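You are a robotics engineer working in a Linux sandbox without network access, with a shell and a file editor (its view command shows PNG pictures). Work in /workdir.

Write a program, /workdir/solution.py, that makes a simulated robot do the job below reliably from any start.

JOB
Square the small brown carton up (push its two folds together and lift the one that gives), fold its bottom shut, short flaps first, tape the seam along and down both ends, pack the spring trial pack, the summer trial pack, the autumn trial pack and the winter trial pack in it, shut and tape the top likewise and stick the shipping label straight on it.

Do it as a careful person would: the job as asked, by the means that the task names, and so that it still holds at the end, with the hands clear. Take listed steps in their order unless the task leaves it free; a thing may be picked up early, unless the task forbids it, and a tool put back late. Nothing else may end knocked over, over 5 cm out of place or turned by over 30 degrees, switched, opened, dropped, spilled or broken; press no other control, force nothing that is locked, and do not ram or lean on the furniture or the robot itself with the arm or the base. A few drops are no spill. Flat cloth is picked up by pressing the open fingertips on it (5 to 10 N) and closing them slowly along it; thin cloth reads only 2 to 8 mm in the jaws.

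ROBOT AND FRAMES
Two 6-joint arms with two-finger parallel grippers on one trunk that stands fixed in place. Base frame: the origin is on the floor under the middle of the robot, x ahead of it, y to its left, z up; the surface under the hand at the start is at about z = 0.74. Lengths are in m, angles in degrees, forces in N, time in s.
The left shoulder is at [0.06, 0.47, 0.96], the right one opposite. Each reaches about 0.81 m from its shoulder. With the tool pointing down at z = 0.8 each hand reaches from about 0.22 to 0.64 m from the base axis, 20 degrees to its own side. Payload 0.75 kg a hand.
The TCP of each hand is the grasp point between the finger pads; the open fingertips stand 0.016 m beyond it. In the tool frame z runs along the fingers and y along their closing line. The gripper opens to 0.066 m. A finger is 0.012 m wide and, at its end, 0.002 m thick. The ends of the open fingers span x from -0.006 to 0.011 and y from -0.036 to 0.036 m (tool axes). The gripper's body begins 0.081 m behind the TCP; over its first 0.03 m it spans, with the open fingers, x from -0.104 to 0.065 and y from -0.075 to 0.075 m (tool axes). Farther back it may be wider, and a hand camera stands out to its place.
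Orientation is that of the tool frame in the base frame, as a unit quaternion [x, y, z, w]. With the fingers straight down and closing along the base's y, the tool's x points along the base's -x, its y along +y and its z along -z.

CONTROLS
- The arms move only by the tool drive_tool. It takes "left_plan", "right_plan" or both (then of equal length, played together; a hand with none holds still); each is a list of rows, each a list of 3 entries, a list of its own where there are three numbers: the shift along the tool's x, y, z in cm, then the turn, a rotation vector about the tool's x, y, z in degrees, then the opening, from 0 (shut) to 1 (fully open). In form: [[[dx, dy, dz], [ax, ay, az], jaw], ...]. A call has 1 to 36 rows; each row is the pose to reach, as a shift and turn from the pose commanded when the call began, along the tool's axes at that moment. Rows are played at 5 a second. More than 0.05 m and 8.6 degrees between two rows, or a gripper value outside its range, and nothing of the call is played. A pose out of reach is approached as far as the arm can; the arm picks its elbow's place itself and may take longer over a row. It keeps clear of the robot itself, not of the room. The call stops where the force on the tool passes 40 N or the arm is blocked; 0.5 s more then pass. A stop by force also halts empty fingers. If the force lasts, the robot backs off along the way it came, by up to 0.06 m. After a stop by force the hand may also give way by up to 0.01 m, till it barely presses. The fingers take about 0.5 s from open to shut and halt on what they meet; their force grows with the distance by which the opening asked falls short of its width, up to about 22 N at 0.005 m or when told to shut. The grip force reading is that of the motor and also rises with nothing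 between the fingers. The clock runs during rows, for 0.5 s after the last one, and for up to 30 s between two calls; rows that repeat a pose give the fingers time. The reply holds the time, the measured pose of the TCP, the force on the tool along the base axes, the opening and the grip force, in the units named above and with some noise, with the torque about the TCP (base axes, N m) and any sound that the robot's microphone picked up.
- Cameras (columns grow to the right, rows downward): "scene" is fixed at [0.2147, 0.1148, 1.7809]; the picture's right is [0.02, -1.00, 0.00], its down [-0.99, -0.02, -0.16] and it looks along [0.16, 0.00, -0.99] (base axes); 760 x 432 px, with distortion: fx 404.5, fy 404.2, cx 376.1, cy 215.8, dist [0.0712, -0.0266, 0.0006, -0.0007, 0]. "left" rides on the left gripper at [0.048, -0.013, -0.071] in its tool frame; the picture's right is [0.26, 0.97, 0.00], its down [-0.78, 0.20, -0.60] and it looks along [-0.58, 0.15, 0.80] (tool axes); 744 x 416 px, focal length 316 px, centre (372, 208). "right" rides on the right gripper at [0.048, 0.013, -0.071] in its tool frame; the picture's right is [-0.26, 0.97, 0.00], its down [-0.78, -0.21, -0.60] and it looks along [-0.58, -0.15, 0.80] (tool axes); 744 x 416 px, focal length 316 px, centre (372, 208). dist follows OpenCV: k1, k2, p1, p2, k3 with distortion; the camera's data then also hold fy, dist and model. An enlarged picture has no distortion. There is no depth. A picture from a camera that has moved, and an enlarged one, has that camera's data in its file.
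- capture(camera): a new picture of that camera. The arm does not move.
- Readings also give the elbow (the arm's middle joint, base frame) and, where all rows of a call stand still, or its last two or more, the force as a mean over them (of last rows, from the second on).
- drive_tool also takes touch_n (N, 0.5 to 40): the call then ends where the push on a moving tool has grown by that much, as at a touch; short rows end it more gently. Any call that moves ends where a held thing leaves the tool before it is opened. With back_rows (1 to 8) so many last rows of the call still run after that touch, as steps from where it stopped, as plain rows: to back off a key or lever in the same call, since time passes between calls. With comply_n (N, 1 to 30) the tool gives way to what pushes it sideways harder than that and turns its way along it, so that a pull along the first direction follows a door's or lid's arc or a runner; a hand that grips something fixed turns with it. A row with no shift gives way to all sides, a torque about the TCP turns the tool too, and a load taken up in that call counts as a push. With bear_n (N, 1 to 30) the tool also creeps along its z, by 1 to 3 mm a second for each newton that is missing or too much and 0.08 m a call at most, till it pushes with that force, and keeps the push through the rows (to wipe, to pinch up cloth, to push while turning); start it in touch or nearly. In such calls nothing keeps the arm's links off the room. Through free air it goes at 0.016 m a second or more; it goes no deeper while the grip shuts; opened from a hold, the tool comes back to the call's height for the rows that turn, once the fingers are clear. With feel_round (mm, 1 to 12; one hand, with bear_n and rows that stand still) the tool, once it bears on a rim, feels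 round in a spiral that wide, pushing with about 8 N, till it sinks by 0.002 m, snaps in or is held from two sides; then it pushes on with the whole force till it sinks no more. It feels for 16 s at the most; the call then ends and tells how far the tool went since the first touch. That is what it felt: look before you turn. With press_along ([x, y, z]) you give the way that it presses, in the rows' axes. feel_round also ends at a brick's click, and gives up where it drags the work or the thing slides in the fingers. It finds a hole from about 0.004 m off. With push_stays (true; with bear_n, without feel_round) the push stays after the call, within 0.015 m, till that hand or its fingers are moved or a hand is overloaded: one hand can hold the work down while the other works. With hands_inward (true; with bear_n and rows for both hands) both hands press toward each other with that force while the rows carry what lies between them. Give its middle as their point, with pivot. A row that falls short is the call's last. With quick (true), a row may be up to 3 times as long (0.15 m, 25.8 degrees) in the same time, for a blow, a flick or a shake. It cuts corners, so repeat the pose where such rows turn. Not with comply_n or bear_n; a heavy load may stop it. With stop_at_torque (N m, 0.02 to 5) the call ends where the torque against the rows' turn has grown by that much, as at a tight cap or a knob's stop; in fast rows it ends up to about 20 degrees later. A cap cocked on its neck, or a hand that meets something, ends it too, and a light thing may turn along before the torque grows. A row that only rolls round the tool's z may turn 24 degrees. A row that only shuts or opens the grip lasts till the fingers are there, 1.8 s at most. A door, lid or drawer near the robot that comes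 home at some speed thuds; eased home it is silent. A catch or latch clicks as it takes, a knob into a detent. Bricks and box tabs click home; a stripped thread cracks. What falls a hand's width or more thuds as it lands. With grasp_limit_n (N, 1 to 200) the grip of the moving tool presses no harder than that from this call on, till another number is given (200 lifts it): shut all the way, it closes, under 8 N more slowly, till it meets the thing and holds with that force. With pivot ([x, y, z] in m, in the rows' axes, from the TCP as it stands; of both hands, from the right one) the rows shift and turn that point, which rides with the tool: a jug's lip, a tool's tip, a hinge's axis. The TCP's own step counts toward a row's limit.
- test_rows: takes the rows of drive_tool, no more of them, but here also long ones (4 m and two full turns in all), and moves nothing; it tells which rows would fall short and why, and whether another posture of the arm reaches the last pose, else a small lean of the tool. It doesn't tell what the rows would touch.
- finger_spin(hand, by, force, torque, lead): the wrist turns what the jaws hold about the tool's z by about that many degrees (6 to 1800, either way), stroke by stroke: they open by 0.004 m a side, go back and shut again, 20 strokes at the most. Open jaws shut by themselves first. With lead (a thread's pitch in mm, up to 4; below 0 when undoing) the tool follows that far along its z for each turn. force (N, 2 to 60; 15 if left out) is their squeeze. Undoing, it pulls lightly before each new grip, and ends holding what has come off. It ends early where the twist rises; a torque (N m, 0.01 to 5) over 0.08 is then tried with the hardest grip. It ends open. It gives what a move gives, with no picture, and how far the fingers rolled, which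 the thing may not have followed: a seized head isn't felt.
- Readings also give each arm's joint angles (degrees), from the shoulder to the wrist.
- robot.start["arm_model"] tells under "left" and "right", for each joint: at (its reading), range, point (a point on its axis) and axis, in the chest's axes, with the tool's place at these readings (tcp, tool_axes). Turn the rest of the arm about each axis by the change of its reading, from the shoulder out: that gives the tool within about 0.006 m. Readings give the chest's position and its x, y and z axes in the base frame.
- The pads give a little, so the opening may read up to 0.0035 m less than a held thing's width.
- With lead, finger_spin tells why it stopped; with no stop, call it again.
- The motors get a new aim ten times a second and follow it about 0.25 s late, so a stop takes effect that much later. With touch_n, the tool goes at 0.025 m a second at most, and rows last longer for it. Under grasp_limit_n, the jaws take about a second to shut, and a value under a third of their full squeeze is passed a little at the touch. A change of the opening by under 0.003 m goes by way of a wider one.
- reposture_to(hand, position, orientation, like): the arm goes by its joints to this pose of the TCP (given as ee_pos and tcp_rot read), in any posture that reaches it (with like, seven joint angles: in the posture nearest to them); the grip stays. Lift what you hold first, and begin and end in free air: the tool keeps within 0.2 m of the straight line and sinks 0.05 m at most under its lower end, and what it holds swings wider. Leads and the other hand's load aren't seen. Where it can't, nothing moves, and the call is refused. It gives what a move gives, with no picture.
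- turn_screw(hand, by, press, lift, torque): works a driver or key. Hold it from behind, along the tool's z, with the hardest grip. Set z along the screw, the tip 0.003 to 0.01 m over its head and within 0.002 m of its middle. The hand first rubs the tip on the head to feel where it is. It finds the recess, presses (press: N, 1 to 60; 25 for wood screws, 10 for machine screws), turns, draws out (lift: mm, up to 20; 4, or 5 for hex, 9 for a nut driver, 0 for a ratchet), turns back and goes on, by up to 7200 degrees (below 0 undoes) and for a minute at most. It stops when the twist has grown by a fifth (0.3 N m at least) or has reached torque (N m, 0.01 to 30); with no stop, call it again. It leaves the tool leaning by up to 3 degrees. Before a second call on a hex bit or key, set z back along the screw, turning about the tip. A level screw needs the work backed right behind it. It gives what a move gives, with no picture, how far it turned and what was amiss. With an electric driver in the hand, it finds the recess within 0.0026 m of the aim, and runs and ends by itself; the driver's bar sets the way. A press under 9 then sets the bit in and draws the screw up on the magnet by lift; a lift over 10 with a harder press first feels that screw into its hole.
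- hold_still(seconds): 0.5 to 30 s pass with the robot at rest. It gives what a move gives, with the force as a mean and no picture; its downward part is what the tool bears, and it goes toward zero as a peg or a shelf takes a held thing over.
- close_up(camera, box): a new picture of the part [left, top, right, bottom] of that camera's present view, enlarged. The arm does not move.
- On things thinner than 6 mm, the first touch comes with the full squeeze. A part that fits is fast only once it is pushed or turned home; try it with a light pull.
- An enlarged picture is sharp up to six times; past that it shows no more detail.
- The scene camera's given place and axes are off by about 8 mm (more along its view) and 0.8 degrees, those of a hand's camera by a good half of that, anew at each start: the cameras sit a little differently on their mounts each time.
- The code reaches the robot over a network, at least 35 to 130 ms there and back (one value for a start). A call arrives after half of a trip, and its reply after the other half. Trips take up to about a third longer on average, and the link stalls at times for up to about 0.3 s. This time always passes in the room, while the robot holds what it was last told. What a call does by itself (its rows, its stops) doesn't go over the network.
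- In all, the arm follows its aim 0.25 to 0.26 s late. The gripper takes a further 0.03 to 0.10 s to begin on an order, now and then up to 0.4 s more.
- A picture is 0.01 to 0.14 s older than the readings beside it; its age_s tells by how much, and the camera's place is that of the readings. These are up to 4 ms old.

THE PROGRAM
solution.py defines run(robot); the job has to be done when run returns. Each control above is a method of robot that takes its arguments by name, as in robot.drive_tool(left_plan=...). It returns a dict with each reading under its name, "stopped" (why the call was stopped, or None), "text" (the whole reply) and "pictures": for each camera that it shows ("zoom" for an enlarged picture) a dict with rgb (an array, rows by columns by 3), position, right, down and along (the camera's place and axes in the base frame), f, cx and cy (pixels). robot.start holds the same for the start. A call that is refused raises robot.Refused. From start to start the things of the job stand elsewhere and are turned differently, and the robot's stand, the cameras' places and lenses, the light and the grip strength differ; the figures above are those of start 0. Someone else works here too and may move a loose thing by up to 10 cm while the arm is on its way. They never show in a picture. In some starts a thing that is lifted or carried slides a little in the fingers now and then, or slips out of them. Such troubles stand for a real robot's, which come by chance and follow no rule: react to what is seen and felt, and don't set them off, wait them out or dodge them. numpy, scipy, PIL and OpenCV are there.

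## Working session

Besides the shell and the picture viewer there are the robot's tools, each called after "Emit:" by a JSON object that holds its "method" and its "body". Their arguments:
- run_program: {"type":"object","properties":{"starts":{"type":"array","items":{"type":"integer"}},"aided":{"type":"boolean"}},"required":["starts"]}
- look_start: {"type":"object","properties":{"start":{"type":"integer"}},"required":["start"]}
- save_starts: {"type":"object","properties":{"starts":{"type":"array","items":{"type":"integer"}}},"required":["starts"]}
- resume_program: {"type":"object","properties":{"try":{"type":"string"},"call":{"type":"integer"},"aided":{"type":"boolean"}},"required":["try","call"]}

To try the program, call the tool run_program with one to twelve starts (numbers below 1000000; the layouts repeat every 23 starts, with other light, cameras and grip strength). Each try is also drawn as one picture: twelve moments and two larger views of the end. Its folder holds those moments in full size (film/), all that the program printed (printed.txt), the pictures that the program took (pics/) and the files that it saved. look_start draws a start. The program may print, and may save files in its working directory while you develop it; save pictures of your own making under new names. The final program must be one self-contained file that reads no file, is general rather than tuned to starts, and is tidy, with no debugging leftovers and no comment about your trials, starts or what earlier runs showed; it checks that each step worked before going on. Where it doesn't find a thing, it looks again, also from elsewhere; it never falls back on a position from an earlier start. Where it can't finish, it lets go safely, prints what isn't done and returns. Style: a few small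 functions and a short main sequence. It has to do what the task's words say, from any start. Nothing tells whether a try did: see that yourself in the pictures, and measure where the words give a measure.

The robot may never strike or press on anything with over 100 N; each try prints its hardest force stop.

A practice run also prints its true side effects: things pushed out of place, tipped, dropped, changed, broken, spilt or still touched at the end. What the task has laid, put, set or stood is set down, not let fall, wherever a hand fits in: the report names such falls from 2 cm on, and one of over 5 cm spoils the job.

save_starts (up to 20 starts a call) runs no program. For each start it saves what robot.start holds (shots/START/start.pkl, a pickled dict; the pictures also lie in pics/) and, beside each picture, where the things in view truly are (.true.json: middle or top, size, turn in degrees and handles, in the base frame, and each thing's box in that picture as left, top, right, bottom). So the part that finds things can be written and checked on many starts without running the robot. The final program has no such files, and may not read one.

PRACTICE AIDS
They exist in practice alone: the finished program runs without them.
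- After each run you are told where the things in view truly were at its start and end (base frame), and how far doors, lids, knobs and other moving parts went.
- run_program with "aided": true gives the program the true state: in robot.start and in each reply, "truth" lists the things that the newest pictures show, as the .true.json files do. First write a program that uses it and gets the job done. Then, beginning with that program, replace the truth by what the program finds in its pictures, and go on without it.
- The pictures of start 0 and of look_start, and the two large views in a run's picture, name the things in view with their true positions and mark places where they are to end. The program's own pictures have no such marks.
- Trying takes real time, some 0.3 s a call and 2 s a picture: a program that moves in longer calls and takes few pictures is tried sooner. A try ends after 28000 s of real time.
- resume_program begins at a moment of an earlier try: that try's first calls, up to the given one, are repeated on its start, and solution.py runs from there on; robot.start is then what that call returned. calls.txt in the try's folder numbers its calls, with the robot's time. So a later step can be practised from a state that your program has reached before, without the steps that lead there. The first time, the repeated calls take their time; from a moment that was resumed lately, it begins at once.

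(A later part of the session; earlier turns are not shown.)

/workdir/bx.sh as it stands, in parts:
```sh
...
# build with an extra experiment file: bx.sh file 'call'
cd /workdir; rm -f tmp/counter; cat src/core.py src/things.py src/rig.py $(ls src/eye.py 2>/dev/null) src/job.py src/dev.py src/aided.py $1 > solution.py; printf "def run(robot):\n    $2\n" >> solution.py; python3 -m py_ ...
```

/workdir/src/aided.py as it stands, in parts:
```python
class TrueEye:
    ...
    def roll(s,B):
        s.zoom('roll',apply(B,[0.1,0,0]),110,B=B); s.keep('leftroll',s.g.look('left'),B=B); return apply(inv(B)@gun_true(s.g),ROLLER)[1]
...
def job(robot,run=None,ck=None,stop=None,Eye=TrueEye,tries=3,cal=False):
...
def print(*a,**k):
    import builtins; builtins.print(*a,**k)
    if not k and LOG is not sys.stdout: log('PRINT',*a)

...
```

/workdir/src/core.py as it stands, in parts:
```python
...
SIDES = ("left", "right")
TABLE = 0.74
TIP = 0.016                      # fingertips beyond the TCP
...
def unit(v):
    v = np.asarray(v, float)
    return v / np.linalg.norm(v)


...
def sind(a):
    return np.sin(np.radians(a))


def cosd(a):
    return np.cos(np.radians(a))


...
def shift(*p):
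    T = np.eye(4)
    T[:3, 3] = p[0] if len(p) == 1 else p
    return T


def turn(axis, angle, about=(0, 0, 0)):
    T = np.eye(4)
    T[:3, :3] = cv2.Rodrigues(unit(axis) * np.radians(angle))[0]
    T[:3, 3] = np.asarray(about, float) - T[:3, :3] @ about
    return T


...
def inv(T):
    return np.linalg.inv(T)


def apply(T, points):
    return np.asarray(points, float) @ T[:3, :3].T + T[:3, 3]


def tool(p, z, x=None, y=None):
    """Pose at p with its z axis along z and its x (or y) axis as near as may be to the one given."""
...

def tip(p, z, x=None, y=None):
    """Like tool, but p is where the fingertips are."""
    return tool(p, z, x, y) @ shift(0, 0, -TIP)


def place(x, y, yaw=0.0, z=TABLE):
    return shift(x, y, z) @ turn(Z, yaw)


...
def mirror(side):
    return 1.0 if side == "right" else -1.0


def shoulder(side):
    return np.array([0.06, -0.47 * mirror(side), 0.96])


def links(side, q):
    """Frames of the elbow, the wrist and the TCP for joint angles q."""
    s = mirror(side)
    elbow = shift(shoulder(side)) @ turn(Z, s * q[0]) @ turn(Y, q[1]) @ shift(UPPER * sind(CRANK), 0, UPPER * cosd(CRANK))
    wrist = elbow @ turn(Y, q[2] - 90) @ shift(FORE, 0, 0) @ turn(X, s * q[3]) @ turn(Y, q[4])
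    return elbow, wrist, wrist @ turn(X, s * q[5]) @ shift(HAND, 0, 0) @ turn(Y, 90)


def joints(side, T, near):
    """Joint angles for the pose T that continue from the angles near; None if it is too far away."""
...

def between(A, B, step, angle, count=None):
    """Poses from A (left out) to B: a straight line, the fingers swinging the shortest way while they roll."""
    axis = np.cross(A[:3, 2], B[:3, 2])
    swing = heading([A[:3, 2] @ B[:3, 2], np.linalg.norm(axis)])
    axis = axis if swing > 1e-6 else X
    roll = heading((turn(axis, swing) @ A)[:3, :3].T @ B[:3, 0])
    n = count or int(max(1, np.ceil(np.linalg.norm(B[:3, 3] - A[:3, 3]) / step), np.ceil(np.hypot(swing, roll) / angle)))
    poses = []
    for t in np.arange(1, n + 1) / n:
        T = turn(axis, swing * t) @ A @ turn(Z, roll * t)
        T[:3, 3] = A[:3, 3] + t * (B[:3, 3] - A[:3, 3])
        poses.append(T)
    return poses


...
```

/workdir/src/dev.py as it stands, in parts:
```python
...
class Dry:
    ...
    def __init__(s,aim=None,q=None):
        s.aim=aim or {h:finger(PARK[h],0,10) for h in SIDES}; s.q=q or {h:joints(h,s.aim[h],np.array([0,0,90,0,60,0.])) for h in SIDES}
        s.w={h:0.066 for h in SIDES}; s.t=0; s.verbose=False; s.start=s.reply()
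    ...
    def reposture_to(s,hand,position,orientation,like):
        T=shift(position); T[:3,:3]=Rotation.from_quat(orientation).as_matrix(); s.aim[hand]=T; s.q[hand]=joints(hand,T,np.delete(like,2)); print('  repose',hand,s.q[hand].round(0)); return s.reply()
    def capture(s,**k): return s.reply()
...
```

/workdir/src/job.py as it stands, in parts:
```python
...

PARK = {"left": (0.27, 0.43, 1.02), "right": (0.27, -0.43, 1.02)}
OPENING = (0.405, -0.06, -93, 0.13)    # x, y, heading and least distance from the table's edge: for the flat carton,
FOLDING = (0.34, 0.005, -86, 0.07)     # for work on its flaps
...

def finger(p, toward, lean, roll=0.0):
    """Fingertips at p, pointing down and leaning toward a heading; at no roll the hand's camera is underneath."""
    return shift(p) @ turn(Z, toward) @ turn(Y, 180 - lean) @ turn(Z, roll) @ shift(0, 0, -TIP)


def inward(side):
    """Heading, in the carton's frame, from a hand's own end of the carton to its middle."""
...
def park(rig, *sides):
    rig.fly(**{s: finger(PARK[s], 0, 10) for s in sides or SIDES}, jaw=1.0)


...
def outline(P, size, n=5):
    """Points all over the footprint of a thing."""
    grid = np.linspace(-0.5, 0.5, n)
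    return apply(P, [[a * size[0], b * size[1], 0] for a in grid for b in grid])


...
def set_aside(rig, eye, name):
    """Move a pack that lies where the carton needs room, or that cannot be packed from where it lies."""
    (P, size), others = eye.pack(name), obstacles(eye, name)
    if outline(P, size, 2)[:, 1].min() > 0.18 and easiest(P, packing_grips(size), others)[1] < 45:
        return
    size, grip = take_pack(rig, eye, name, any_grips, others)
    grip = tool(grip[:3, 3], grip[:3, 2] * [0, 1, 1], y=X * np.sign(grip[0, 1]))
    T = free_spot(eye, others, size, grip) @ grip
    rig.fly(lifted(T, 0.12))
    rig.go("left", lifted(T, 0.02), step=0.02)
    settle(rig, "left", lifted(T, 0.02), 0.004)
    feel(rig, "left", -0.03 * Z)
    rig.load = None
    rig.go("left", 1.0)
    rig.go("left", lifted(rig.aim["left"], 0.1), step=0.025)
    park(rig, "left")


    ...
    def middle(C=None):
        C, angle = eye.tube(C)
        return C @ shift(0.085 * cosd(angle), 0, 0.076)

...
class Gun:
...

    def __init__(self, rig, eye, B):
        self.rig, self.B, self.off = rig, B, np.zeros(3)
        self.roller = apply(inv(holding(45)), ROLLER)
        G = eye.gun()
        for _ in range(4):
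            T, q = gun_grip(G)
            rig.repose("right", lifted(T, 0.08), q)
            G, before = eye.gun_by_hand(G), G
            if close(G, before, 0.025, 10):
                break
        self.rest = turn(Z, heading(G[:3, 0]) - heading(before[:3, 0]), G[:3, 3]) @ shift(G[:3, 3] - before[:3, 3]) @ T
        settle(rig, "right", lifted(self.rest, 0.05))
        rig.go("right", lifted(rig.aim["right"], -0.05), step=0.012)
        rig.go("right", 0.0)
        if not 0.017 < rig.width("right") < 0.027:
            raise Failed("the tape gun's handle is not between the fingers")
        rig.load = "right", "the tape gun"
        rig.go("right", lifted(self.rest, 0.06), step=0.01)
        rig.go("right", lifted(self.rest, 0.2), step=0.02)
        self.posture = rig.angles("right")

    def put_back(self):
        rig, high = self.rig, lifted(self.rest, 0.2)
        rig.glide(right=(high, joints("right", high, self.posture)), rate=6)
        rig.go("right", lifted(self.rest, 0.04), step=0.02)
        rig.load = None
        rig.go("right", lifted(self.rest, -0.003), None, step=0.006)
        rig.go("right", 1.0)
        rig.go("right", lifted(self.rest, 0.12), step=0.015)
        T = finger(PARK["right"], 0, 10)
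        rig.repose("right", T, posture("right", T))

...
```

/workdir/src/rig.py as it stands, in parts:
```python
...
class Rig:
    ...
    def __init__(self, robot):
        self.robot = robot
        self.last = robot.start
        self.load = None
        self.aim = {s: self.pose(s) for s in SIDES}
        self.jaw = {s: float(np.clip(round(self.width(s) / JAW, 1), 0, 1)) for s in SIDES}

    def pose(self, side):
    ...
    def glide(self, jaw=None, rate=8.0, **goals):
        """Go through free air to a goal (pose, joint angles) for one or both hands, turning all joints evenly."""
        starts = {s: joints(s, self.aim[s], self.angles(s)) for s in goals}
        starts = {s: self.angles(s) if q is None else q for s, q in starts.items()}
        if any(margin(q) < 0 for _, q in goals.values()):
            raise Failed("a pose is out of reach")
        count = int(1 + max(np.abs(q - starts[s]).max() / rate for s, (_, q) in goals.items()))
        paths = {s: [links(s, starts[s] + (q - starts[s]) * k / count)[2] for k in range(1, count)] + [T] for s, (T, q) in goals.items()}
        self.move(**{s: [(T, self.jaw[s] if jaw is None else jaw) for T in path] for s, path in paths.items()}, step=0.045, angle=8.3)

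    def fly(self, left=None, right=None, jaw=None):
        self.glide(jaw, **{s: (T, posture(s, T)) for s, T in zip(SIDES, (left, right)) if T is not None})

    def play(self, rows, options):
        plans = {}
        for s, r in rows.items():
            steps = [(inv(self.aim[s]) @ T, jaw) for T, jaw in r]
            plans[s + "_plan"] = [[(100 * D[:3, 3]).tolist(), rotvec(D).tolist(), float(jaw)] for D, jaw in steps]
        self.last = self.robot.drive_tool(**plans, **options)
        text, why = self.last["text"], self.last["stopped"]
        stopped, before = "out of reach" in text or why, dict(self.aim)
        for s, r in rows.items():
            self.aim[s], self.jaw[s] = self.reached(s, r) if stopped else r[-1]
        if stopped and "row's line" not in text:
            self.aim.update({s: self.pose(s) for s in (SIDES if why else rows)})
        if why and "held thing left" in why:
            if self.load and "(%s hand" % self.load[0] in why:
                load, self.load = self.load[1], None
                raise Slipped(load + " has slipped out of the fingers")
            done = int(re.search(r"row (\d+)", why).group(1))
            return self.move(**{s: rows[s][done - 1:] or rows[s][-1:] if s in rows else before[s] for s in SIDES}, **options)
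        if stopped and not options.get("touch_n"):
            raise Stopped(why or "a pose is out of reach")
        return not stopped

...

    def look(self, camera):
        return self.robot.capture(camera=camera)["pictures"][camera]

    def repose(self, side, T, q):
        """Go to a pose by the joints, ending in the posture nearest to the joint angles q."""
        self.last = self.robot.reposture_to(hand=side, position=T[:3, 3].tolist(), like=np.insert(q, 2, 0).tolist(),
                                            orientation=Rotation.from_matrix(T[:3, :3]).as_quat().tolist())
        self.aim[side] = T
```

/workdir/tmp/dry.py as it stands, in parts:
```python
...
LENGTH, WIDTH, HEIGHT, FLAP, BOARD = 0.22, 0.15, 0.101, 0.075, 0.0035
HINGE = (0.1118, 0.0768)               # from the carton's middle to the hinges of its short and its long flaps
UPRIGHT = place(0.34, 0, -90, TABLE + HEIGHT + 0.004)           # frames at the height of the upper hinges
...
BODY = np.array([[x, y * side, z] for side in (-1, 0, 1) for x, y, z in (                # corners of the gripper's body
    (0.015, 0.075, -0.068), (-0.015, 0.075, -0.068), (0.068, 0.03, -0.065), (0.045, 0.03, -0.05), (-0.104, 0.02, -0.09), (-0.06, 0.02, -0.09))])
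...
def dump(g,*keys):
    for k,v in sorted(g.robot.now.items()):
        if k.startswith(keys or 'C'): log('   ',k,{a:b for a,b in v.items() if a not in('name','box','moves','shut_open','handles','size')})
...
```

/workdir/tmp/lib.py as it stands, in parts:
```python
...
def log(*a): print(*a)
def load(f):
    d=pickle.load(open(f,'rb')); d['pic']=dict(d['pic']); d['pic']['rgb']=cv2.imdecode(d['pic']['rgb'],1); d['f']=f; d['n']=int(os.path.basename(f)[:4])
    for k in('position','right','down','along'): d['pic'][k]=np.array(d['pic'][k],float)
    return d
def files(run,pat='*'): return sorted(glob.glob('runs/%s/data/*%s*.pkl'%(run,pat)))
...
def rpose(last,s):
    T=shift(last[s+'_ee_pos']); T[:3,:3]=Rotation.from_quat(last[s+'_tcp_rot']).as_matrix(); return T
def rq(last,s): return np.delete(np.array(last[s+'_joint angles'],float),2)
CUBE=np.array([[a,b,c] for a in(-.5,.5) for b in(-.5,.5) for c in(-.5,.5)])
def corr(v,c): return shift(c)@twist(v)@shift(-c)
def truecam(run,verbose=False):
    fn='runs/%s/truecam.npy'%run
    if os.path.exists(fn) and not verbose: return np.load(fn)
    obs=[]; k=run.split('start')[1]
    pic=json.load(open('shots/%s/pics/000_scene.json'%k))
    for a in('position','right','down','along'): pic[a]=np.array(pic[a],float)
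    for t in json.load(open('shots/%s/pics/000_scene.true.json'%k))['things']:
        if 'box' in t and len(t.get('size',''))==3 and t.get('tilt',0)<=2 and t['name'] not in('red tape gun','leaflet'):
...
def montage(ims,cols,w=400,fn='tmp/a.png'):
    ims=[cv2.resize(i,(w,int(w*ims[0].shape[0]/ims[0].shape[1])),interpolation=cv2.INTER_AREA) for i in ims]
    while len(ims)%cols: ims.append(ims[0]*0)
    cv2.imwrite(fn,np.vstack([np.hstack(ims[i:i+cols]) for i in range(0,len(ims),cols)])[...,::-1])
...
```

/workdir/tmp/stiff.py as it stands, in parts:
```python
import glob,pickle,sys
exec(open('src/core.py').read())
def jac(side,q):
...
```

```bash
cd /workdir; cp -r src tmp/src_086; python3 - <<'EOF'
import re
s=open('src/rig.py').read()
s=s.replace('''        self.load = None
        self.aim = {s''','''        self.load = None
        self.bias = {s: np.zeros(6) for s in SIDES}       # true joint angles less the readings
        self.rest = {s: finger([0.27, -0.43 * mirror(s), 1.02], 0, 10) for s in SIDES}
        self.aim = {s''')
s=s.replace('''    load = None

    def __init__''','''
    def __init__''')
s=s.replace('''.as_matrix()
        return T

    def angles''','''.as_matrix()
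        return shift(drift(side, self.angles(side), self.bias[side])) @ T

    def commands(self, side, poses, q):
        """What to tell an arm, now at the joint angles q, so that it truly goes through these poses."""
        for T in poses:
            p = joints(side, T, q)
            q = q if p is None else p
            yield shift(-drift(side, q, self.bias[side])) @ T

    def angles''')
s=s.replace('''            steps = [(inv(self.aim[s]) @ T, jaw) for T, jaw in r]
''','''            start, *poses = self.commands(s, [self.aim[s]] + [T for T, _ in r], self.angles(s))
            steps = [(inv(start) @ T, jaw) for T, (_, jaw) in zip(poses, r)]
''')
s=s.replace('''        self.last = self.robot.reposture_to(hand=side, position=T[:3, 3].tolist(), like''','''        position = next(self.commands(side, [T], q))[:3, 3]
        self.last = self.robot.reposture_to(hand=side, position=position.tolist(), like''')
s=s.replace('''    def look(self, camera):
        return self.robot.capture(camera=camera)["pictures"][camera]
''','''    def look(self, camera, box=None):
        if box is None:
            return self.robot.capture(camera=camera)["pictures"][camera]
        return self.robot.close_up(camera=camera, box=box)["pictures"]["zoom"]
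''')
s=s.replace("step=0.045, angle=8.3","step=0.043, angle=8.3")
open('src/rig.py','w').write(s)
c=open('src/core.py').read()
c=c.replace('''def tip(p, z, x=None, y=None):
    """Like tool, but p is where the fingertips are."""
    return tool(p, z, x, y) @ shift(0, 0, -TIP)
''','''def finger(p, toward, lean, roll=0.0):
    """Fingertips at p, pointing down and leaning toward a heading; at no roll the hand's camera is underneath."""
    return shift(p) @ turn(Z, toward) @ turn(Y, 180 - lean) @ turn(Z, roll) @ shift(0, 0, -TIP)
''')
c=c.replace('''def between(A''','''def drift(side, q, bias):
    """How far the fingertips lie from where they are read, if the joint angles q are off by the bias."""
    return apply(links(side, q + bias)[2], TIP * Z) - apply(links(side, q)[2], TIP * Z)


def between(A''')
open('src/core.py','w').write(c)
j=open('src/job.py').read()
j=j.replace('''def finger(p, toward, lean, roll=0.0):
    """Fingertips at p, pointing down and leaning toward a heading; at no roll the hand's camera is underneath."""
    return shift(p) @ turn(Z, toward) @ turn(Y, 180 - lean) @ turn(Z, roll) @ shift(0, 0, -TIP)


''','')
j=j.replace('''PARK = {"left": (0.27, 0.43, 1.02), "right": (0.27, -0.43, 1.02)}
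''','')
j=j.replace('''rig.fly(**{s: finger(PARK[s], 0, 10) for s in sides or SIDES}, jaw=1.0)''','''rig.fly(**{s: rig.rest[s] for s in sides or SIDES}, jaw=1.0)''')
j=j.replace('''        T = finger(PARK["right"], 0, 10)
''','''        T = rig.rest["right"]
''')
open('src/job.py','w').write(j)
d=open('src/dev.py').read()
d=d.replace("finger(PARK[h],0,10)","finger([0.27,-0.43*mirror(h),1.02],0,10)")
open('src/dev.py','w').write(d)
EOF
grep -n "[ (]tip(" src/*.py | grep -v fingertip; cat > src/eye.py <<'EOF'


# ------------------------------------------------------------------ seeing

COLOURS = {"table": (0, 0), "grey": (0.14, -0.14), "carton": (0.34, -0.49), "tape": (0.52, -0.86), "red": (1.04, -0.22),
           "spring": (-0.32, -0.81), "summer": (0.35, -1.5), "autumn": (0.75, -1.0), "winter": (-0.38, 0.33)}   # log of red and blue over green, less the table's
WEDGE = np.array([[x, y * side, z] for side in (-1, 1) for x, y, z in (                    # the ends of the shut fingers
    (0.0045, 0.001, TIP), (-0.0045, 0.001, TIP), (0.0112, 0.0142, TIP - 0.03), (-0.0158, 0.0142, TIP - 0.03))])
SQUARE = np.array([[-1, -1], [1, -1], [1, 1], [-1, 1]]) / 2


def grid(xs, ys, z):
    return np.stack(np.broadcast_arrays(np.array(xs)[:, None], np.array(ys), z), -1)


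def bulk(side, q):
    """Balls (x, y, z, radius) that hold an arm and its gripper, without the fingers."""
    elbow, wrist, T = links(side, q)
    path = [shoulder(side), elbow[:3, 3], wrist[:3, 3], apply(T, -0.12 * Z)]
    middles = np.vstack([np.linspace(a, b, 7) for a, b in zip(path, path[1:])])
    return np.vstack([np.c_[middles, np.linspace(0.06, 0.04, 21)], np.c_[apply(T, BODY), np.full(len(BODY), 0.025)]])


def clearance(origin, points, balls):
    """How far the lines of sight from the origin to the points stay clear of the balls."""
    rays = (points - origin) / np.linalg.norm(points - origin, axis=1, keepdims=True)
    return (np.linalg.norm(np.cross(rays[:, None], balls[:, :3] - origin), axis=2) - balls[:, 3]).min(axis=1)


class View:
    """A picture and its camera."""

    def __init__(self, picture, error=np.eye(4)):
        self.rgb = picture["rgb"]
        self.camera = error @ tool(picture["position"], picture["along"], y=picture["down"])
        self.focal, self.centre = np.array([picture["f"], picture.get("fy", picture["f"])]), np.array([picture["cx"], picture["cy"]])
        self.lens = picture.get("dist", np.zeros(5))
        self.size = np.array(self.rgb.shape[1::-1])
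        smooth = cv2.GaussianBlur(self.rgb.astype(np.float32), (0, 0), 0.8)
        self.light = smooth.mean(axis=2)
        self.chroma = np.log((smooth[..., ::2] + 2) / (smooth[..., 1:2] + 2))
        self.hidden = np.zeros(self.light.shape, np.uint8)

    def project(self, points):
        p = (np.asarray(points) - self.camera[:3, 3]) @ self.camera[:3, :3]
        p = p[..., :2] / np.maximum(p[..., 2:], 0.01)
        r = np.minimum((p * p).sum(axis=-1, keepdims=True), 1.5)
        return self.centre + self.focal * p * (1 + r * (self.lens[0] + r * (self.lens[1] + r * self.lens[4])))

    def scale(self, point):
        """Pixels per metre at a point."""
        return float(self.focal[0] / np.linalg.norm(point - self.camera[:3, 3]))

    def sample(self, image, points):
        return cv2.remap(image, self.project(points).astype(np.float32), None, cv2.INTER_LINEAR)

    def table_colour(self):
        """Chroma and brightness of the table, which tell the camera's colour cast and exposure."""
        points = grid(np.arange(0.33, 0.62, 0.005), np.arange(-0.55, 0.45, 0.005), TABLE)
        chroma, light = self.sample(self.chroma, points), self.sample(self.light, points)
        blue = (np.linalg.norm(chroma - [-0.15, 0.11], axis=2) < 0.13) & (light > 0.5 * np.percentile(light[light > 0], 75))
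        return np.median(chroma[blue], axis=0), np.median(light[blue])

    def hide(self, balls):
        for *middle, radius in balls:
            cv2.circle(self.hidden, tuple(self.project(middle).astype(int).tolist()), int(1.1 * radius * self.scale(middle)), 1, -1)

    def votes(self, tint, **worth):
        """For each pixel, how much it speaks for a thing; worth gives that by colour. The arms speak neither way."""
        worth = {"table": -1.0, "grey": -0.7, **worth}
        plane = grid(np.arange(-2, 2, 0.02), np.arange(-2, 2, 0.02), 0)[..., :2] - COLOURS["grey"]
        odds = {name: sum(np.exp(-np.linalg.norm(plane - depth * (np.array(colour) - COLOURS["grey"]), axis=2) / 0.025) for depth in (0.9, 1.25))
                for name, colour in COLOURS.items()}
        total, where = sum(odds.values()), ((self.chroma - tint[0] + 2) / 0.02)[..., ::-1].astype(np.float32)
        vote, grey = (cv2.remap((share / total).astype(np.float32), where, None, cv2.INTER_LINEAR)
                      for share in (sum(worth.get(name, -0.3) * odds[name] for name in odds if name != "grey"), odds["grey"]))
        white = np.clip(4 * (self.light / tint[1] - 1.05), 0, 1)
        return vote + grey * (white * worth.get("white", worth["grey"]) + (1 - white) * worth["grey"] * (1 - self.hidden))

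    def silhouette(self, faces, shrink=1):
        mask = np.zeros(-(-self.size[::-1] // shrink), np.uint8)
        for face in np.round(16 * (self.project(faces) - (shrink - 1) / 2) / shrink).astype(np.int32):
            cv2.fillConvexPoly(mask, face, 1, shift=4)
        return mask

    def fit(self, votes, shape, start, spread, rounds=16):
        """The numbers for which the faces that shape gives cover the most votes, and how many these are."""
        small = cv2.resize(votes, tuple((-(-self.size // 2)).tolist()), interpolation=cv2.INTER_AREA)
        start, spread = np.array(start, float), np.array(spread, float)

        def score(x):
            return float(small[self.silhouette(shape(*(start + spread * x)), 2).view(bool)].sum()) - 2 * x @ x

        random, mean, cover = np.random.default_rng(0), np.zeros(len(start)), np.eye(len(start))
        for _ in range(rounds):
            best = np.array(sorted(random.multivariate_normal(mean, cover, 12 + 4 * len(start)), key=score)[-3 - len(start):])
            cover = 0.55 * cover + 0.45 * (best - mean).T @ (best - mean) / len(best)
            mean = best.mean(axis=0)
        return start + spread * mean, score(mean)

    def match(self, votes, faces):
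        """How well the faces and the votes agree: 1 if the votes fill them and end at their outline."""
        inside = self.silhouette(faces)
        reach = 2 * int(0.012 * self.scale(np.mean(faces, axis=(0, 1)))) + 1
        around = cv2.dilate(inside, np.ones((reach, reach), np.uint8)) > inside
        own = np.maximum(votes[inside > 0], 0).sum()
        return float(own / (1 + np.abs(votes[inside > 0]).sum() + 2 * np.maximum(votes[around], 0).sum()))

    def scan(self, votes, size, z, xs, ys, yaws):
        """Place (x, y, yaw) of the level rectangle of this size that holds the most votes and has the fewest around it."""
        xs, ys = (np.arange(low - size[0], high + size[0], 0.004) for low, high in (xs, ys))
        flat, n = self.sample(votes, grid(xs, ys, z)), int(size[0] / 0.004)
        reach = 0.004 * np.arange(-n * 3 // 4 - 4, n * 3 // 4 + 5)
        found = []
        for yaw in yaws:
            out = (np.abs(apply(turn(Z, -yaw), grid(reach, reach, 0))[..., :2]) - np.array(size) / 2).max(axis=2)
            score = (cv2.filter2D(flat, -1, np.float32(out < 0)) - cv2.filter2D(np.maximum(flat, 0), -1, np.float32(np.abs(out - 0.01) < 0.008)))[n:-n, n:-n]
            i, j = np.unravel_index(score.argmax(), score.shape)
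            found.append((score[i, j], xs[i + n], ys[j + n], yaw))
        return max(found)[1:]

    def fingertip(self, T):
        """Where in the picture the shut fingertips are, which are read to be at T, and how sure that is."""
        corners, end = self.project(apply(T, WEDGE)), self.project(apply(T, TIP * Z))
        mm, hull = self.scale(T[:3, 3]) / 1000, cv2.convexHull(np.float32(corners), returnPoints=False)[:, 0]
        colour = cv2.GaussianBlur(np.float32(self.rgb), (0, 0), 1.2)
        tone = np.log(colour.mean(axis=2) + 1.2 * np.ptp(colour, axis=2) + 8)
        slope = np.dstack([cv2.Sobel(tone, -1, 1, 0), cv2.Sobel(tone, -1, 0, 1)]) * mm / 4
        slope /= np.linalg.norm(slope, axis=2, keepdims=True) + 0.25
        steps = np.arange(-int(35 * mm), int(35 * mm) + 1)
        score, total = 0, 0
        for i, j in zip(hull, np.roll(hull, -1)):
            edge = corners[j] - corners[i]
            out = unit([edge[1], -edge[0]]) * np.sign(np.cross([*edge, 0], [*(corners.mean(axis=0) - corners[i]), 0])[2])
            for p in corners[i] + np.arange(0.7 * mm, np.linalg.norm(edge), 1.4 * mm)[:, None] * unit(edge) if max(WEDGE[[i, j], 2]) > 0 else ():
                weight = np.exp(-np.linalg.norm(p - end) / mm / 18)
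                score = score + weight * sum(cv2.getRectSubPix(slope[..., k].copy(), (len(steps),) * 2, tuple(p)) * out[k] for k in (0, 1))
                total += weight
        v, u = np.unravel_index(cv2.GaussianBlur(score, (0, 0), 1).argmax(), score.shape)
        return end + steps[[u, v]], score[v, u] / total


# ------------------------------------------------------------------ shapes

def prism(corners, along):
    """The four faces between a quadrangle and its copy, moved along a vector."""
    following = np.roll(corners, -1, axis=0)
    return np.stack([corners, following, following + along, corners + along], axis=1)


def block(T, size):
    """A block that stands at T; its four sides and its top."""
    foot = np.c_[SQUARE * size[:2], np.zeros(4)]
    return apply(T, np.vstack([prism(foot, size[2] * Z), [foot + size[2] * Z]]))


def lying(x, y, yaw, angle):
    """Frame of the lying carton's lower long wall, given the place of the carton's middle."""
    return place(x, y, yaw) @ shift(-WIDTH / 2 * cosd(angle), 0, 0)


def tube_faces(x, y, yaw, angle):
    half, side = LENGTH / 2 + 0.003, np.array([WIDTH * cosd(angle), 0, (WIDTH + 0.002) * sind(abs(angle)) + 0.004])
    section = np.array([-half * X, half * X, half * X + side, side - half * X]) + [0, -FLAP - HEIGHT / 2, 0.001]
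    return apply(lying(x, y, yaw, angle), prism(section, (HEIGHT + 2 * FLAP) * Y))


def box_faces(z, x, y, yaw, skew, *flaps):
    """The standing carton with its upper hinges at z; its near, right, far and left flaps are folded in by their angles."""
    hinges = np.c_[SQUARE * (np.array(HINGE) + BOARD / 2) * 2, np.zeros(4)][[0, 1, 2, 3]]
    hinges = hinges[[3, 2, 1, 0]] * [1, -1, 1] if False else hinges
    hinges = np.c_[hinges[:, 0] + hinges[:, 1] * sind(skew), hinges[:, 1] * cosd(skew), hinges[:, 2]]
    along = np.roll(hinges, -1, axis=0) - hinges
    along /= np.linalg.norm(along, axis=1, keepdims=True)
    out = FLAP * (np.outer(cosd(np.array(flaps)), Z) + sind(np.array(flaps))[:, None] * np.c_[-along[:, 1], along[:, 0], np.zeros(4)])
    a, b = hinges + 0.004 * along, np.roll(hinges, -1, axis=0) - 0.004 * along
    faces = [prism(hinges, (TABLE - z) * Z), np.stack([a, b, b + out, a + out], axis=1)]
    return apply(place(x, y, yaw, z), np.vstack(faces + [[hinges + (TABLE - z) * Z]] * int(z < UPRIGHT[2, 3] + 0.01)))
EOF
cat > tmp/e1.py <<'EOF'
exec(open('/workdir/tmp/lib.py').read())
import time
for run in sorted(glob.glob('runs/086_*')):
    run=run[5:]; O=[]; t=time.time()
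    for f in files(run,'calleft')+files(run,'calright'):
        d=load(f); s=d['tag'][3:]; T=rpose(d['last'],s); v=View(d['pic']); q=rq(d['last'],s); o=v.camera[:3,3]
        balls=np.vstack([bulk(h,rq(d['last'],h)) for h in SIDES]); cl=clearance(o,apply(T,[[0,0,TIP],[0,0,0]]),balls).min(); sn=np.linalg.norm(np.cross(unit(T[:3,3]-o),T[:3,2]))
        if sn<0.5: print(s[0],'-',end=' | '); continue
        p,sc=v.fingertip(T); print(s[0],'%.0f %.2f %.2f'%(1000*cl,sn,sc),end=' | ')
    print(run,time.time()-t)
EOF
python3 tmp/e1.py
```

```text
l 1 0.90 0.81 | l 21 1.00 0.79 | l -6 0.84 0.80 | l 4 0.88 0.81 | l -3 0.87 0.84 | l -16 0.80 0.43 | l 7 0.91 0.81 | l 17 0.77 0.77 | l -2 0.73 0.80 | l 15 0.95 0.83 | r -4 0.87 0.83 | r 17 0.99 0.84 | r -9 0.83 0.81 | r -4 0.85 0.83 | r -10 0.83 0.86 | r -24 0.75 0.30 | r 1 0.89 0.85 | r 14 0.72 0.83 | r -11 0.71 0.75 | r 8 0.92 0.88 | 086_start1 2.322641372680664
l -32 0.90 0.80 | l -30 0.68 0.36 | l 4 0.96 0.43 | l -3 1.00 0.37 | l -47 0.94 0.27 | l -36 0.97 0.26 | l 21 1.00 0.75 | l -33 1.00 0.55 | l 3 0.90 0.81 | l -9 0.89 0.80 | r - | r - | r -11 0.74 0.71 | r - | r - | r - | r -6 0.54 0.31 | r - | r -5 0.73 0.65 | r - | 086_start10 1.7843377590179443
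l -13 0.83 0.75 | l 12 0.97 0.67 | l -16 0.61 0.41 | l -10 0.70 0.77 | l -2 0.80 0.77 | l -1 0.75 0.76 | l -15 0.72 0.77 | l -16 0.61 0.62 | l - | l 0 0.84 0.75 | r 5 0.93 0.74 | r 25 1.00 0.77 | r -10 0.67 0.52 | r 9 0.81 0.76 | r 9 0.91 0.81 | r 3 0.87 0.81 | r 1 0.81 0.80 | r -0 0.76 0.68 | r -6 0.52 0.72 | r 20 0.94 0.79 | 086_start12 2.20288348197937
l 1 0.89 0.85 | l 20 0.99 0.73 | l -20 0.73 0.82 | l -7 0.81 0.84 | l -4 0.86 0.83 | l -18 0.80 0.82 | l -2 0.83 0.80 | l 1 0.72 0.81 | l -16 0.61 0.74 | l 9 0.92 0.81 | r 3 0.90 0.84 | r 22 1.00 0.80 | r -16 0.74 0.74 | r -4 0.81 0.81 | r -2 0.87 0.86 | r -14 0.81 0.87 | r -0 0.84 0.84 | r 3 0.73 0.72 | r -13 0.61 0.63 | r 12 0.93 0.80 | 086_start16 2.29968523979187
l 7 0.94 0.73 | l 25 1.00 0.85 | l -4 0.83 0.77 | l 10 0.89 0.76 | l 5 0.91 0.80 | l -3 0.85 0.48 | l 12 0.91 0.57 | l 18 0.81 0.82 | l 1 0.72 0.79 | l 22 0.97 0.82 | r -8 0.83 0.86 | r 14 0.97 0.85 | r -17 0.78 0.54 | r -16 0.80 0.84 | r -18 0.79 0.87 | r -16 0.71 0.56 | r -7 0.85 0.81 | r 4 0.66 0.72 | r -12 0.67 0.68 | r -2 0.88 0.88 | 086_start19 2.326359987258911
l -8 0.84 0.77 | l 15 0.97 0.79 | l -14 0.68 0.39 | l -15 0.74 0.80 | l -8 0.80 0.82 | l -14 0.74 0.78 | l -12 0.78 0.64 | l -8 0.64 0.80 | l -22 0.56 0.52 | l -1 0.86 0.85 | r 9 0.94 0.72 | r 27 1.00 0.69 | r -2 0.74 0.51 | r 9 0.84 0.83 | r 8 0.92 0.85 | r 1 0.87 0.72 | r 4 0.86 0.83 | r 8 0.79 0.79 | r -3 0.62 0.75 | r 22 0.96 0.85 | 086_start21 2.5279500484466553
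l 7 0.91 0.62 | l -20 0.69 0.39 | l -15 0.97 0.77 | l -19 1.00 0.32 | l -4 0.95 0.45 | l -20 0.98 0.29 | l 24 1.00 0.81 | l 12 1.00 0.78 | l 11 0.93 0.73 | l -8 0.87 0.75 | r - | r - | r 3 0.82 0.79 | r 6 0.52 0.54 | r - | r - | r 4 0.66 0.70 | r - | r 10 0.80 0.74 | r - | 086_start4 1.777397632598877
l 15 0.98 0.77 | l 31 0.99 0.57 | l 12 0.82 0.65 | l 26 0.92 0.74 | l 17 0.96 0.70 | l 16 0.92 0.80 | l 8 0.92 0.51 | l 24 0.87 0.82 | l 10 0.71 0.59 | l 33 0.99 0.81 | r -13 0.73 0.82 | r 6 0.93 0.84 | r -18 0.72 0.76 | r -19 0.71 0.38 | r -15 0.70 0.78 | r -17 0.62 0.44 | r -20 0.77 0.83 | r -2 0.54 0.80 | r -19 0.60 0.40 | r -18 0.79 0.81 | 086_start8 2.52799916267395
```

```bash
cd /workdir; python3 - <<'EOF'
s=open('src/eye.py').read()
s=s[:s.index('# ------------------------------------------------------------------ shapes')]
s=s.replace('''    def silhouette(self, faces, shrink=1):
        mask = np.zeros(-(-self.size[::-1] // shrink), np.uint8)
        for face in np.round(16 * (self.project(faces) - (shrink - 1) / 2) / shrink).astype(np.int32):
            cv2.fillConvexPoly(mask, face, 1, shift=4)
        return mask
''','''    def silhouette(self, parts, shrink=1):
        """Where a shape is seen that is made of convex parts, each given by its corners."""
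        mask = np.zeros(-(-self.size[::-1] // shrink), np.uint8)
        for part in np.round(16 * (self.project(parts) - (shrink - 1) / 2) / shrink).astype(np.int32):
            cv2.fillConvexPoly(mask, cv2.convexHull(part), 1, shift=4)
        return mask
''')
s=s.replace("for which the faces that shape gives cover the most votes","for which the shape covers the most votes")
s=s.replace('''def match(self, votes, faces):
        """How well the faces and the votes agree: 1 if the votes fill them and end at their outline."""
        inside = self.silhouette(faces)''','''def match(self, votes, parts):
        """How well a shape and the votes agree: 1 if they fill it and end at its outline."""
        inside = self.silhouette(parts)''').replace("np.mean(faces, axis","np.mean(parts, axis")
s+='''# ------------------------------------------------------------------ shapes

def block(T, size):
    """Corners of a block that stands at T."""
    return apply(T, np.array([[*corner, z] for corner in SQUARE for z in (0, 1)]) * size)


def drum(T, radius, low, high):
    return apply(T, [[radius * cosd(a), radius * sind(a), z] for a in range(0, 360, 20) for z in (low, high)])


def lying(x, y, yaw, angle):
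    """Frame of the lying carton's lower long wall, given the place of the carton's middle."""
    return place(x, y, yaw) @ shift(-WIDTH / 2 * cosd(angle), 0, 0)


def tube_shape(x, y, yaw, angle):
    corners = block(np.eye(4), [LENGTH + 0.005, HEIGHT + 2 * FLAP, 1])
    corners = corners * [1, 1, 0.005] + corners[:, 2:] * WIDTH * [cosd(angle), 0, sind(abs(angle))]
    return apply(lying(x, y, yaw, angle), [corners])


def box_shape(z, x, y, yaw, skew, *flaps):
    """The standing carton with its upper hinges at z; its near, right, far and left flaps are folded in by their angles."""
    hinges = np.c_[SQUARE * (2 * np.array(HINGE) + BOARD), np.zeros(4)] @ [[1, 0, 0], [sind(skew), cosd(skew), 0], [0, 0, 1]]
    ends, down, flaps = np.roll(hinges, -1, axis=0), (TABLE - z) * Z, np.array(flaps)[:, None]
    along = (ends - hinges) / np.linalg.norm(ends - hinges, axis=1, keepdims=True)
    up = FLAP * (cosd(flaps) * Z + sind(flaps) * along[:, [1, 0, 2]] * [-1, 1, 0])
    a, b = hinges + 0.004 * along, ends - 0.004 * along
    parts = [np.stack([hinges, ends, ends + down, hinges + down], axis=1), np.stack([a, b, b + up, a + up], axis=1)]
    return apply(place(x, y, yaw, z), np.vstack(parts + [[hinges + down]] * int(z < UPRIGHT[2, 3] + 0.01)))


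def gun_shape(G):
    """The red parts of the tape gun: the hub of its roll and its handle."""
    return np.array([drum(G, 0.037, 0.025, 0.027), np.resize(block(G @ shift(-0.13, -0.0247, -0.016), [0.12, 0.022, 0.032]), (36, 3))])
'''
open('src/eye.py','w').write(s)
EOF
cat >> tmp/lib.py <<'EOF'
def calibrated(run):
    fn='runs/%s/cal.pkl'%run
    if os.path.exists(fn): return pickle.load(open(fn,'rb'))
    O=[]
    for f in files(run,'calleft')+files(run,'calright'):
        d=load(f); s=d['tag'][3:]; T=rpose(d['last'],s); v=View(d['pic']); o=v.camera[:3,3]
        if np.linalg.norm(np.cross(unit(T[:3,3]-o),T[:3,2]))<0.5: continue
        p,sc=v.fingertip(T)
        if sc>0.62: O.append((s,rq(d['last'],s),apply(T,TIP*Z),v,p))
    def res(x):
        E=inv(corr(x[:6],o)); r=[(v.project(apply(E,P+drift(s,q,x[6:12] if s=='left' else x[12:])))-p)/v.scale(P)*1000 for s,q,P,v,p in O]
        return np.r_[np.ravel(r),x[:3]/0.007,x[3:6]/0.55,x[6:]/np.tile([.7,.4,.5,1.5,1.3,1.5],2)]
    s=least_squares(res,np.zeros(18),loss='soft_l1',x_scale=np.r_[[.01]*3,[1]*15]); print(run,len(O),'rms',np.sqrt(np.mean(s.fun[:-18]**2)).round(2),'max',np.abs(s.fun[:-18]).max().round(1),(s.x[:3]*1000).round(0),s.x[3:].round(1))
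    E=corr(s.x[:6],o); r=(E,{'left':s.x[6:12],'right':s.x[12:]},View(load(files(run,'cal0')[0])['pic'],E).table_colour()); pickle.dump(r,open(fn,'wb')); return r
def getview(run,d):
    E,b,tint=calibrated(run); v=View(d['pic'],E)
    for s in SIDES: v.hide(bulk(s,rq(d['last'],s))); v.hide([[*apply(rpose(d['last'],s),[0,y*d['last'][s+'_gripper_width'],z]),r] for y in(-.5,.5) for z,r in((0,0.02),(-0.035,0.03))])
    return v,tint
def draw(v,parts,txt='',votes=None):
    im=v.rgb.copy() if votes is None else cv2.cvtColor(np.uint8(127+127*np.clip(votes,-1,1)),cv2.COLOR_GRAY2RGB)
    for p in v.project(parts): cv2.polylines(im,[cv2.convexHull(np.int32(p*16))],True,(255,0,255),1,cv2.LINE_AA,4)
    cv2.putText(im,txt,(4,24),0,.8,(255,255,0),2); return im
RUNS=[r[5:] for r in sorted(glob.glob('runs/086_*'))]
EOF
cat > tmp/e2.py <<'EOF'
exec(open('/workdir/tmp/lib.py').read())
import time
ims=[]
for run in RUNS:
    calibrated(run)
for run in RUNS:
    for f in files(run,'_gun')[:1]:
        d=load(f); v,tint=getview(run,d); t=d['truth']['red tape gun']; G=place(*t['centre'][:2],t['yaw'],0.769)@shift(0.036,0.008,0)
        votes=v.votes(tint,red=1); t0=time.time()
        sh=lambda x,y,yaw,r,z,x0,w,h: np.array([drum(place(x,y,yaw,0.769),r,z-0.002,z),np.resize(block(place(x,y,yaw,0.769)@shift((x0-0.19)/2,-0.0247,-h/2),[0.19+x0,w,h]),(36,3))])
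        x,sc=v.fit(votes,sh,[*G[:2,3],t['yaw'],0.037,0.027,-0.07,0.022,0.032],[.005,.005,3,.003,.003,.005,.002,.004],25)
        print(run,((x[:2]-G[:2,3])*1000).round(1),round(x[2]-t['yaw'],1),x[3:],v.match(votes,sh(*x)),time.time()-t0); ims.append(draw(v,sh(*x)))
        votes=v.votes(tint,red=1,tape=1,autumn=1,carton=0.3)
        sh2=lambda r,lo,hi: np.array([drum(place(*x[:3],0.769),r,lo,hi)]); print('   roll',v.fit(votes,sh2,[0.056,-0.025,0.025],[.003]*3)[0]); ims.append(draw(v,sh2(0.056,-0.025,0.025),votes=votes))
montage(ims,4,400)
EOF
python3 tmp/e2.py
```

```text
086_start1 18 rms 1.67 max 4.7 [-4.  0. -2.] [-0.1 -0.2 -0.9  0.8  0.1 -0.  -0.6 -1.1 -0.  -0.1  0.1 -0.2  0.   1.  -0. ]
086_start10 6 rms 0.64 max 1.2 [ -0. -10.  -4.] [-0.1  0.1  0.   0.1 -0.1 -0.2  0.7  0.9  0.   3.5 -0.1 -0.5 -1.1 -1.5 -0. ]
086_start12 17 rms 1.7 max 4.2 [ -9.  -1. -20.] [ 0.2  0.2 -0.4  0.4  0.2  0.3 -0.1 -2.4 -0.   0.1  0.2 -0.2 -0.3 -0.2  0. ]
086_start16 20 rms 1.68 max 4.8 [ -1.  10. -18.] [ 0.4 -0.5 -0.7  0.6  0.1  0.2 -1.3 -1.   0.  -0.8 -0.  -0.1  2.7 -0.2 -0. ]
086_start19 16 rms 1.64 max 3.9 [-5.  2. -6.] [ 0.4 -0.5  0.2 -0.3  0.1 -0.1  0.9  0.2  0.  -0.3  0.2  0.1  1.1  0.4  0. ]
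086_start21 17 rms 1.68 max 4.4 [-9.  2. -7.] [-0.2 -0.7  0.3 -0.7  0.4  0.7  0.6  1.2 -0.  -0.7  0.   0.   3.   1.   0. ]
086_start4 9 rms 0.99 max 3.9 [ 7.  6. -6.] [-0.9 -0.6  0.1  0.4  0.1  0.  -1.2  0.4 -0.   0.8 -0.1  0.   0.2  0.4  0. ]
086_start8 14 rms 1.65 max 4.4 [2. 5. 0.] [ 0.3 -1.3  0.7  1.2  0.  -0.3 -2.4 -1.1 -0.   0.7  0.2 -0.  -0.6 -2.3  0. ]
086_start1 [-5.4 -2.7] 0.7 [ 0.0364  0.0253 -0.0595  0.0188  0.0282] 0.9599353075027466 0.7858471870422363
   roll [ 0.0533 -0.0235  0.0251]
086_start16 [-1.1  0.8] 1.7 [ 0.0368  0.0271 -0.0602  0.0183  0.0294] 0.9538820385932922 0.7485136985778809
   roll [ 0.0536 -0.022   0.0269]
086_start21 [-5.6  7.2] 1.2 [ 0.0362  0.0253 -0.0601  0.0195  0.0267] 0.9560602903366089 0.7703547477722168
   roll [ 0.0529 -0.0242  0.0254]
```

```bash
cd /workdir; cat > tmp/e3.py <<'EOF'
exec(open('/workdir/tmp/lib.py').read())
fn='tmp/obs2.pkl'
if not os.path.exists(fn):
  R={}
  for run in RUNS:
    O=R[run]=[]
    for f in files(run,'calleft')+files(run,'calright'):
        d=load(f); s=d['tag'][3:]; T=rpose(d['last'],s); v=View(d['pic']); o=v.camera[:3,3]
        if np.linalg.norm(np.cross(unit(T[:3,3]-o),T[:3,2]))<0.5: continue
        p,sc=v.fingertip(T)
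        if sc<0.62: continue
        q=rq(d['last'],s); P=apply(T,TIP*Z); k=1000/v.scale(P)
        Jp=np.column_stack([(v.project(P+e*1e-4)-v.project(P))/1e-4 for e in np.eye(3)])*k
        Jq=np.column_stack([drift(s,q,e*0.01)/0.01 for e in np.eye(6)])
        Jc=np.column_stack([(apply(inv(corr(e*1e-3,o)),P)-P)/1e-3 for e in np.eye(6)])
        com=lambda q,c: apply(links(s,q)[2],c)[2]
        tau=np.array([-(com(q+e*.01,[0,0,-.11])-com(q,[0,0,-.11]))/np.radians(.01) for e in np.eye(6)])
        O.append((s,Jp,Jq,Jc,(p-v.project(P))*k,tau,T,q))
  pickle.dump(R,open(fn,'wb'))
R=pickle.load(open(fn,'rb'))
def solve(feat,n,pri):
    A=[];b=[];N=len(R)*18+n
    for i,(run,O) in enumerate(R.items()):
        for o in O:
            s,Jp,Jq,Jc,r,tau,T,q=o; a=np.zeros((2,N)); a[:,i*18:i*18+6]=Jp@Jc; k=i*18+6+6*(s=='right'); a[:,k:k+6]=Jp@Jq
            if n: a[:,-n:]=Jp@feat(o)
            A.append(a); b.append(r)
    A=np.vstack(A); b=np.concatenate(b); sig=np.r_[np.tile(np.r_[[.007]*3,[.55]*3,np.tile([.7,.4,.5,1.5,1.3,1.5],2)],len(R)),pri]
    x=np.linalg.lstsq(np.vstack([A,np.diag(1/sig)]),np.r_[b,np.zeros(N)],rcond=None)[0]; e=A@x-b
    print('rms %.2f max %.1f'%(e.std(),np.abs(e).max()),x[N-n:].round(4),'| sd',x[:N-n].reshape(-1,18)[:,6:].reshape(-1,6).std(0).round(2),x[:N-n].reshape(-1,18)[:,6:].reshape(-1,6).mean(0).round(2))
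solve(None,0,[])
solve(lambda o:o[6][:3,:3],3,[.01]*3)
solve(lambda o:(o[2]*o[5])[:,1:5],4,[10]*4)
solve(lambda o:np.c_[o[6][:3,:3],(o[2]*o[5])[:,1:5]],7,[.01]*3+[10]*4)
solve(lambda o:np.c_[o[6][:3,:3],(o[2]*np.tanh(o[5]/0.01))[:,3:5]],5,[.01]*3+[2]*2)
solve(lambda o:np.c_[o[6][:3,:3],(o[2]*o[5])[:,1:5],(o[2]*np.tanh(o[5]/0.01))[:,3:5]],9,[.01]*3+[10]*4+[2]*2)
EOF
python3 tmp/e3.py
```

```text
rms 1.49 max 4.0 [] | sd [0.85 0.2  0.3  1.38 1.24 0.  ] [ 0.29  0.18 -0.05 -0.16 -0.33  0.  ]
rms 0.45 max 1.4 [ 0.0035  0.0001 -0.0014] | sd [0.83 0.12 0.25 1.51 1.26 0.  ] [ 0.31 -0.04 -0.05 -0.27  0.1   0.  ]
rms 1.40 max 3.7 [ 2.3458 -2.9789 -4.3714 -9.6509] | sd [0.86 0.23 0.4  1.41 1.14 0.  ] [ 0.07  0.08  0.27 -0.35 -0.52  0.  ]
rms 0.44 max 1.4 [ 0.0035  0.0001 -0.0018  0.0655 -0.5117 -3.1961 -2.6979] | sd [0.83 0.12 0.27 1.51 1.25 0.  ] [ 0.31 -0.01  0.03 -0.3   0.07  0.  ]
rms 0.44 max 1.4 [ 0.0035  0.0001 -0.0016 -0.0139 -0.0906] | sd [0.83 0.13 0.25 1.5  1.26 0.  ] [ 0.31 -0.02 -0.06 -0.23  0.07  0.  ]
rms 0.44 max 1.4 [ 0.0035  0.0001 -0.0018  0.1923 -0.6204 -3.6596  0.4661  0.1322 -0.1197] | sd [0.83 0.13 0.27 1.5  1.25 0.  ] [ 0.29 -0.01  0.01 -0.27  0.11  0.  ]
```

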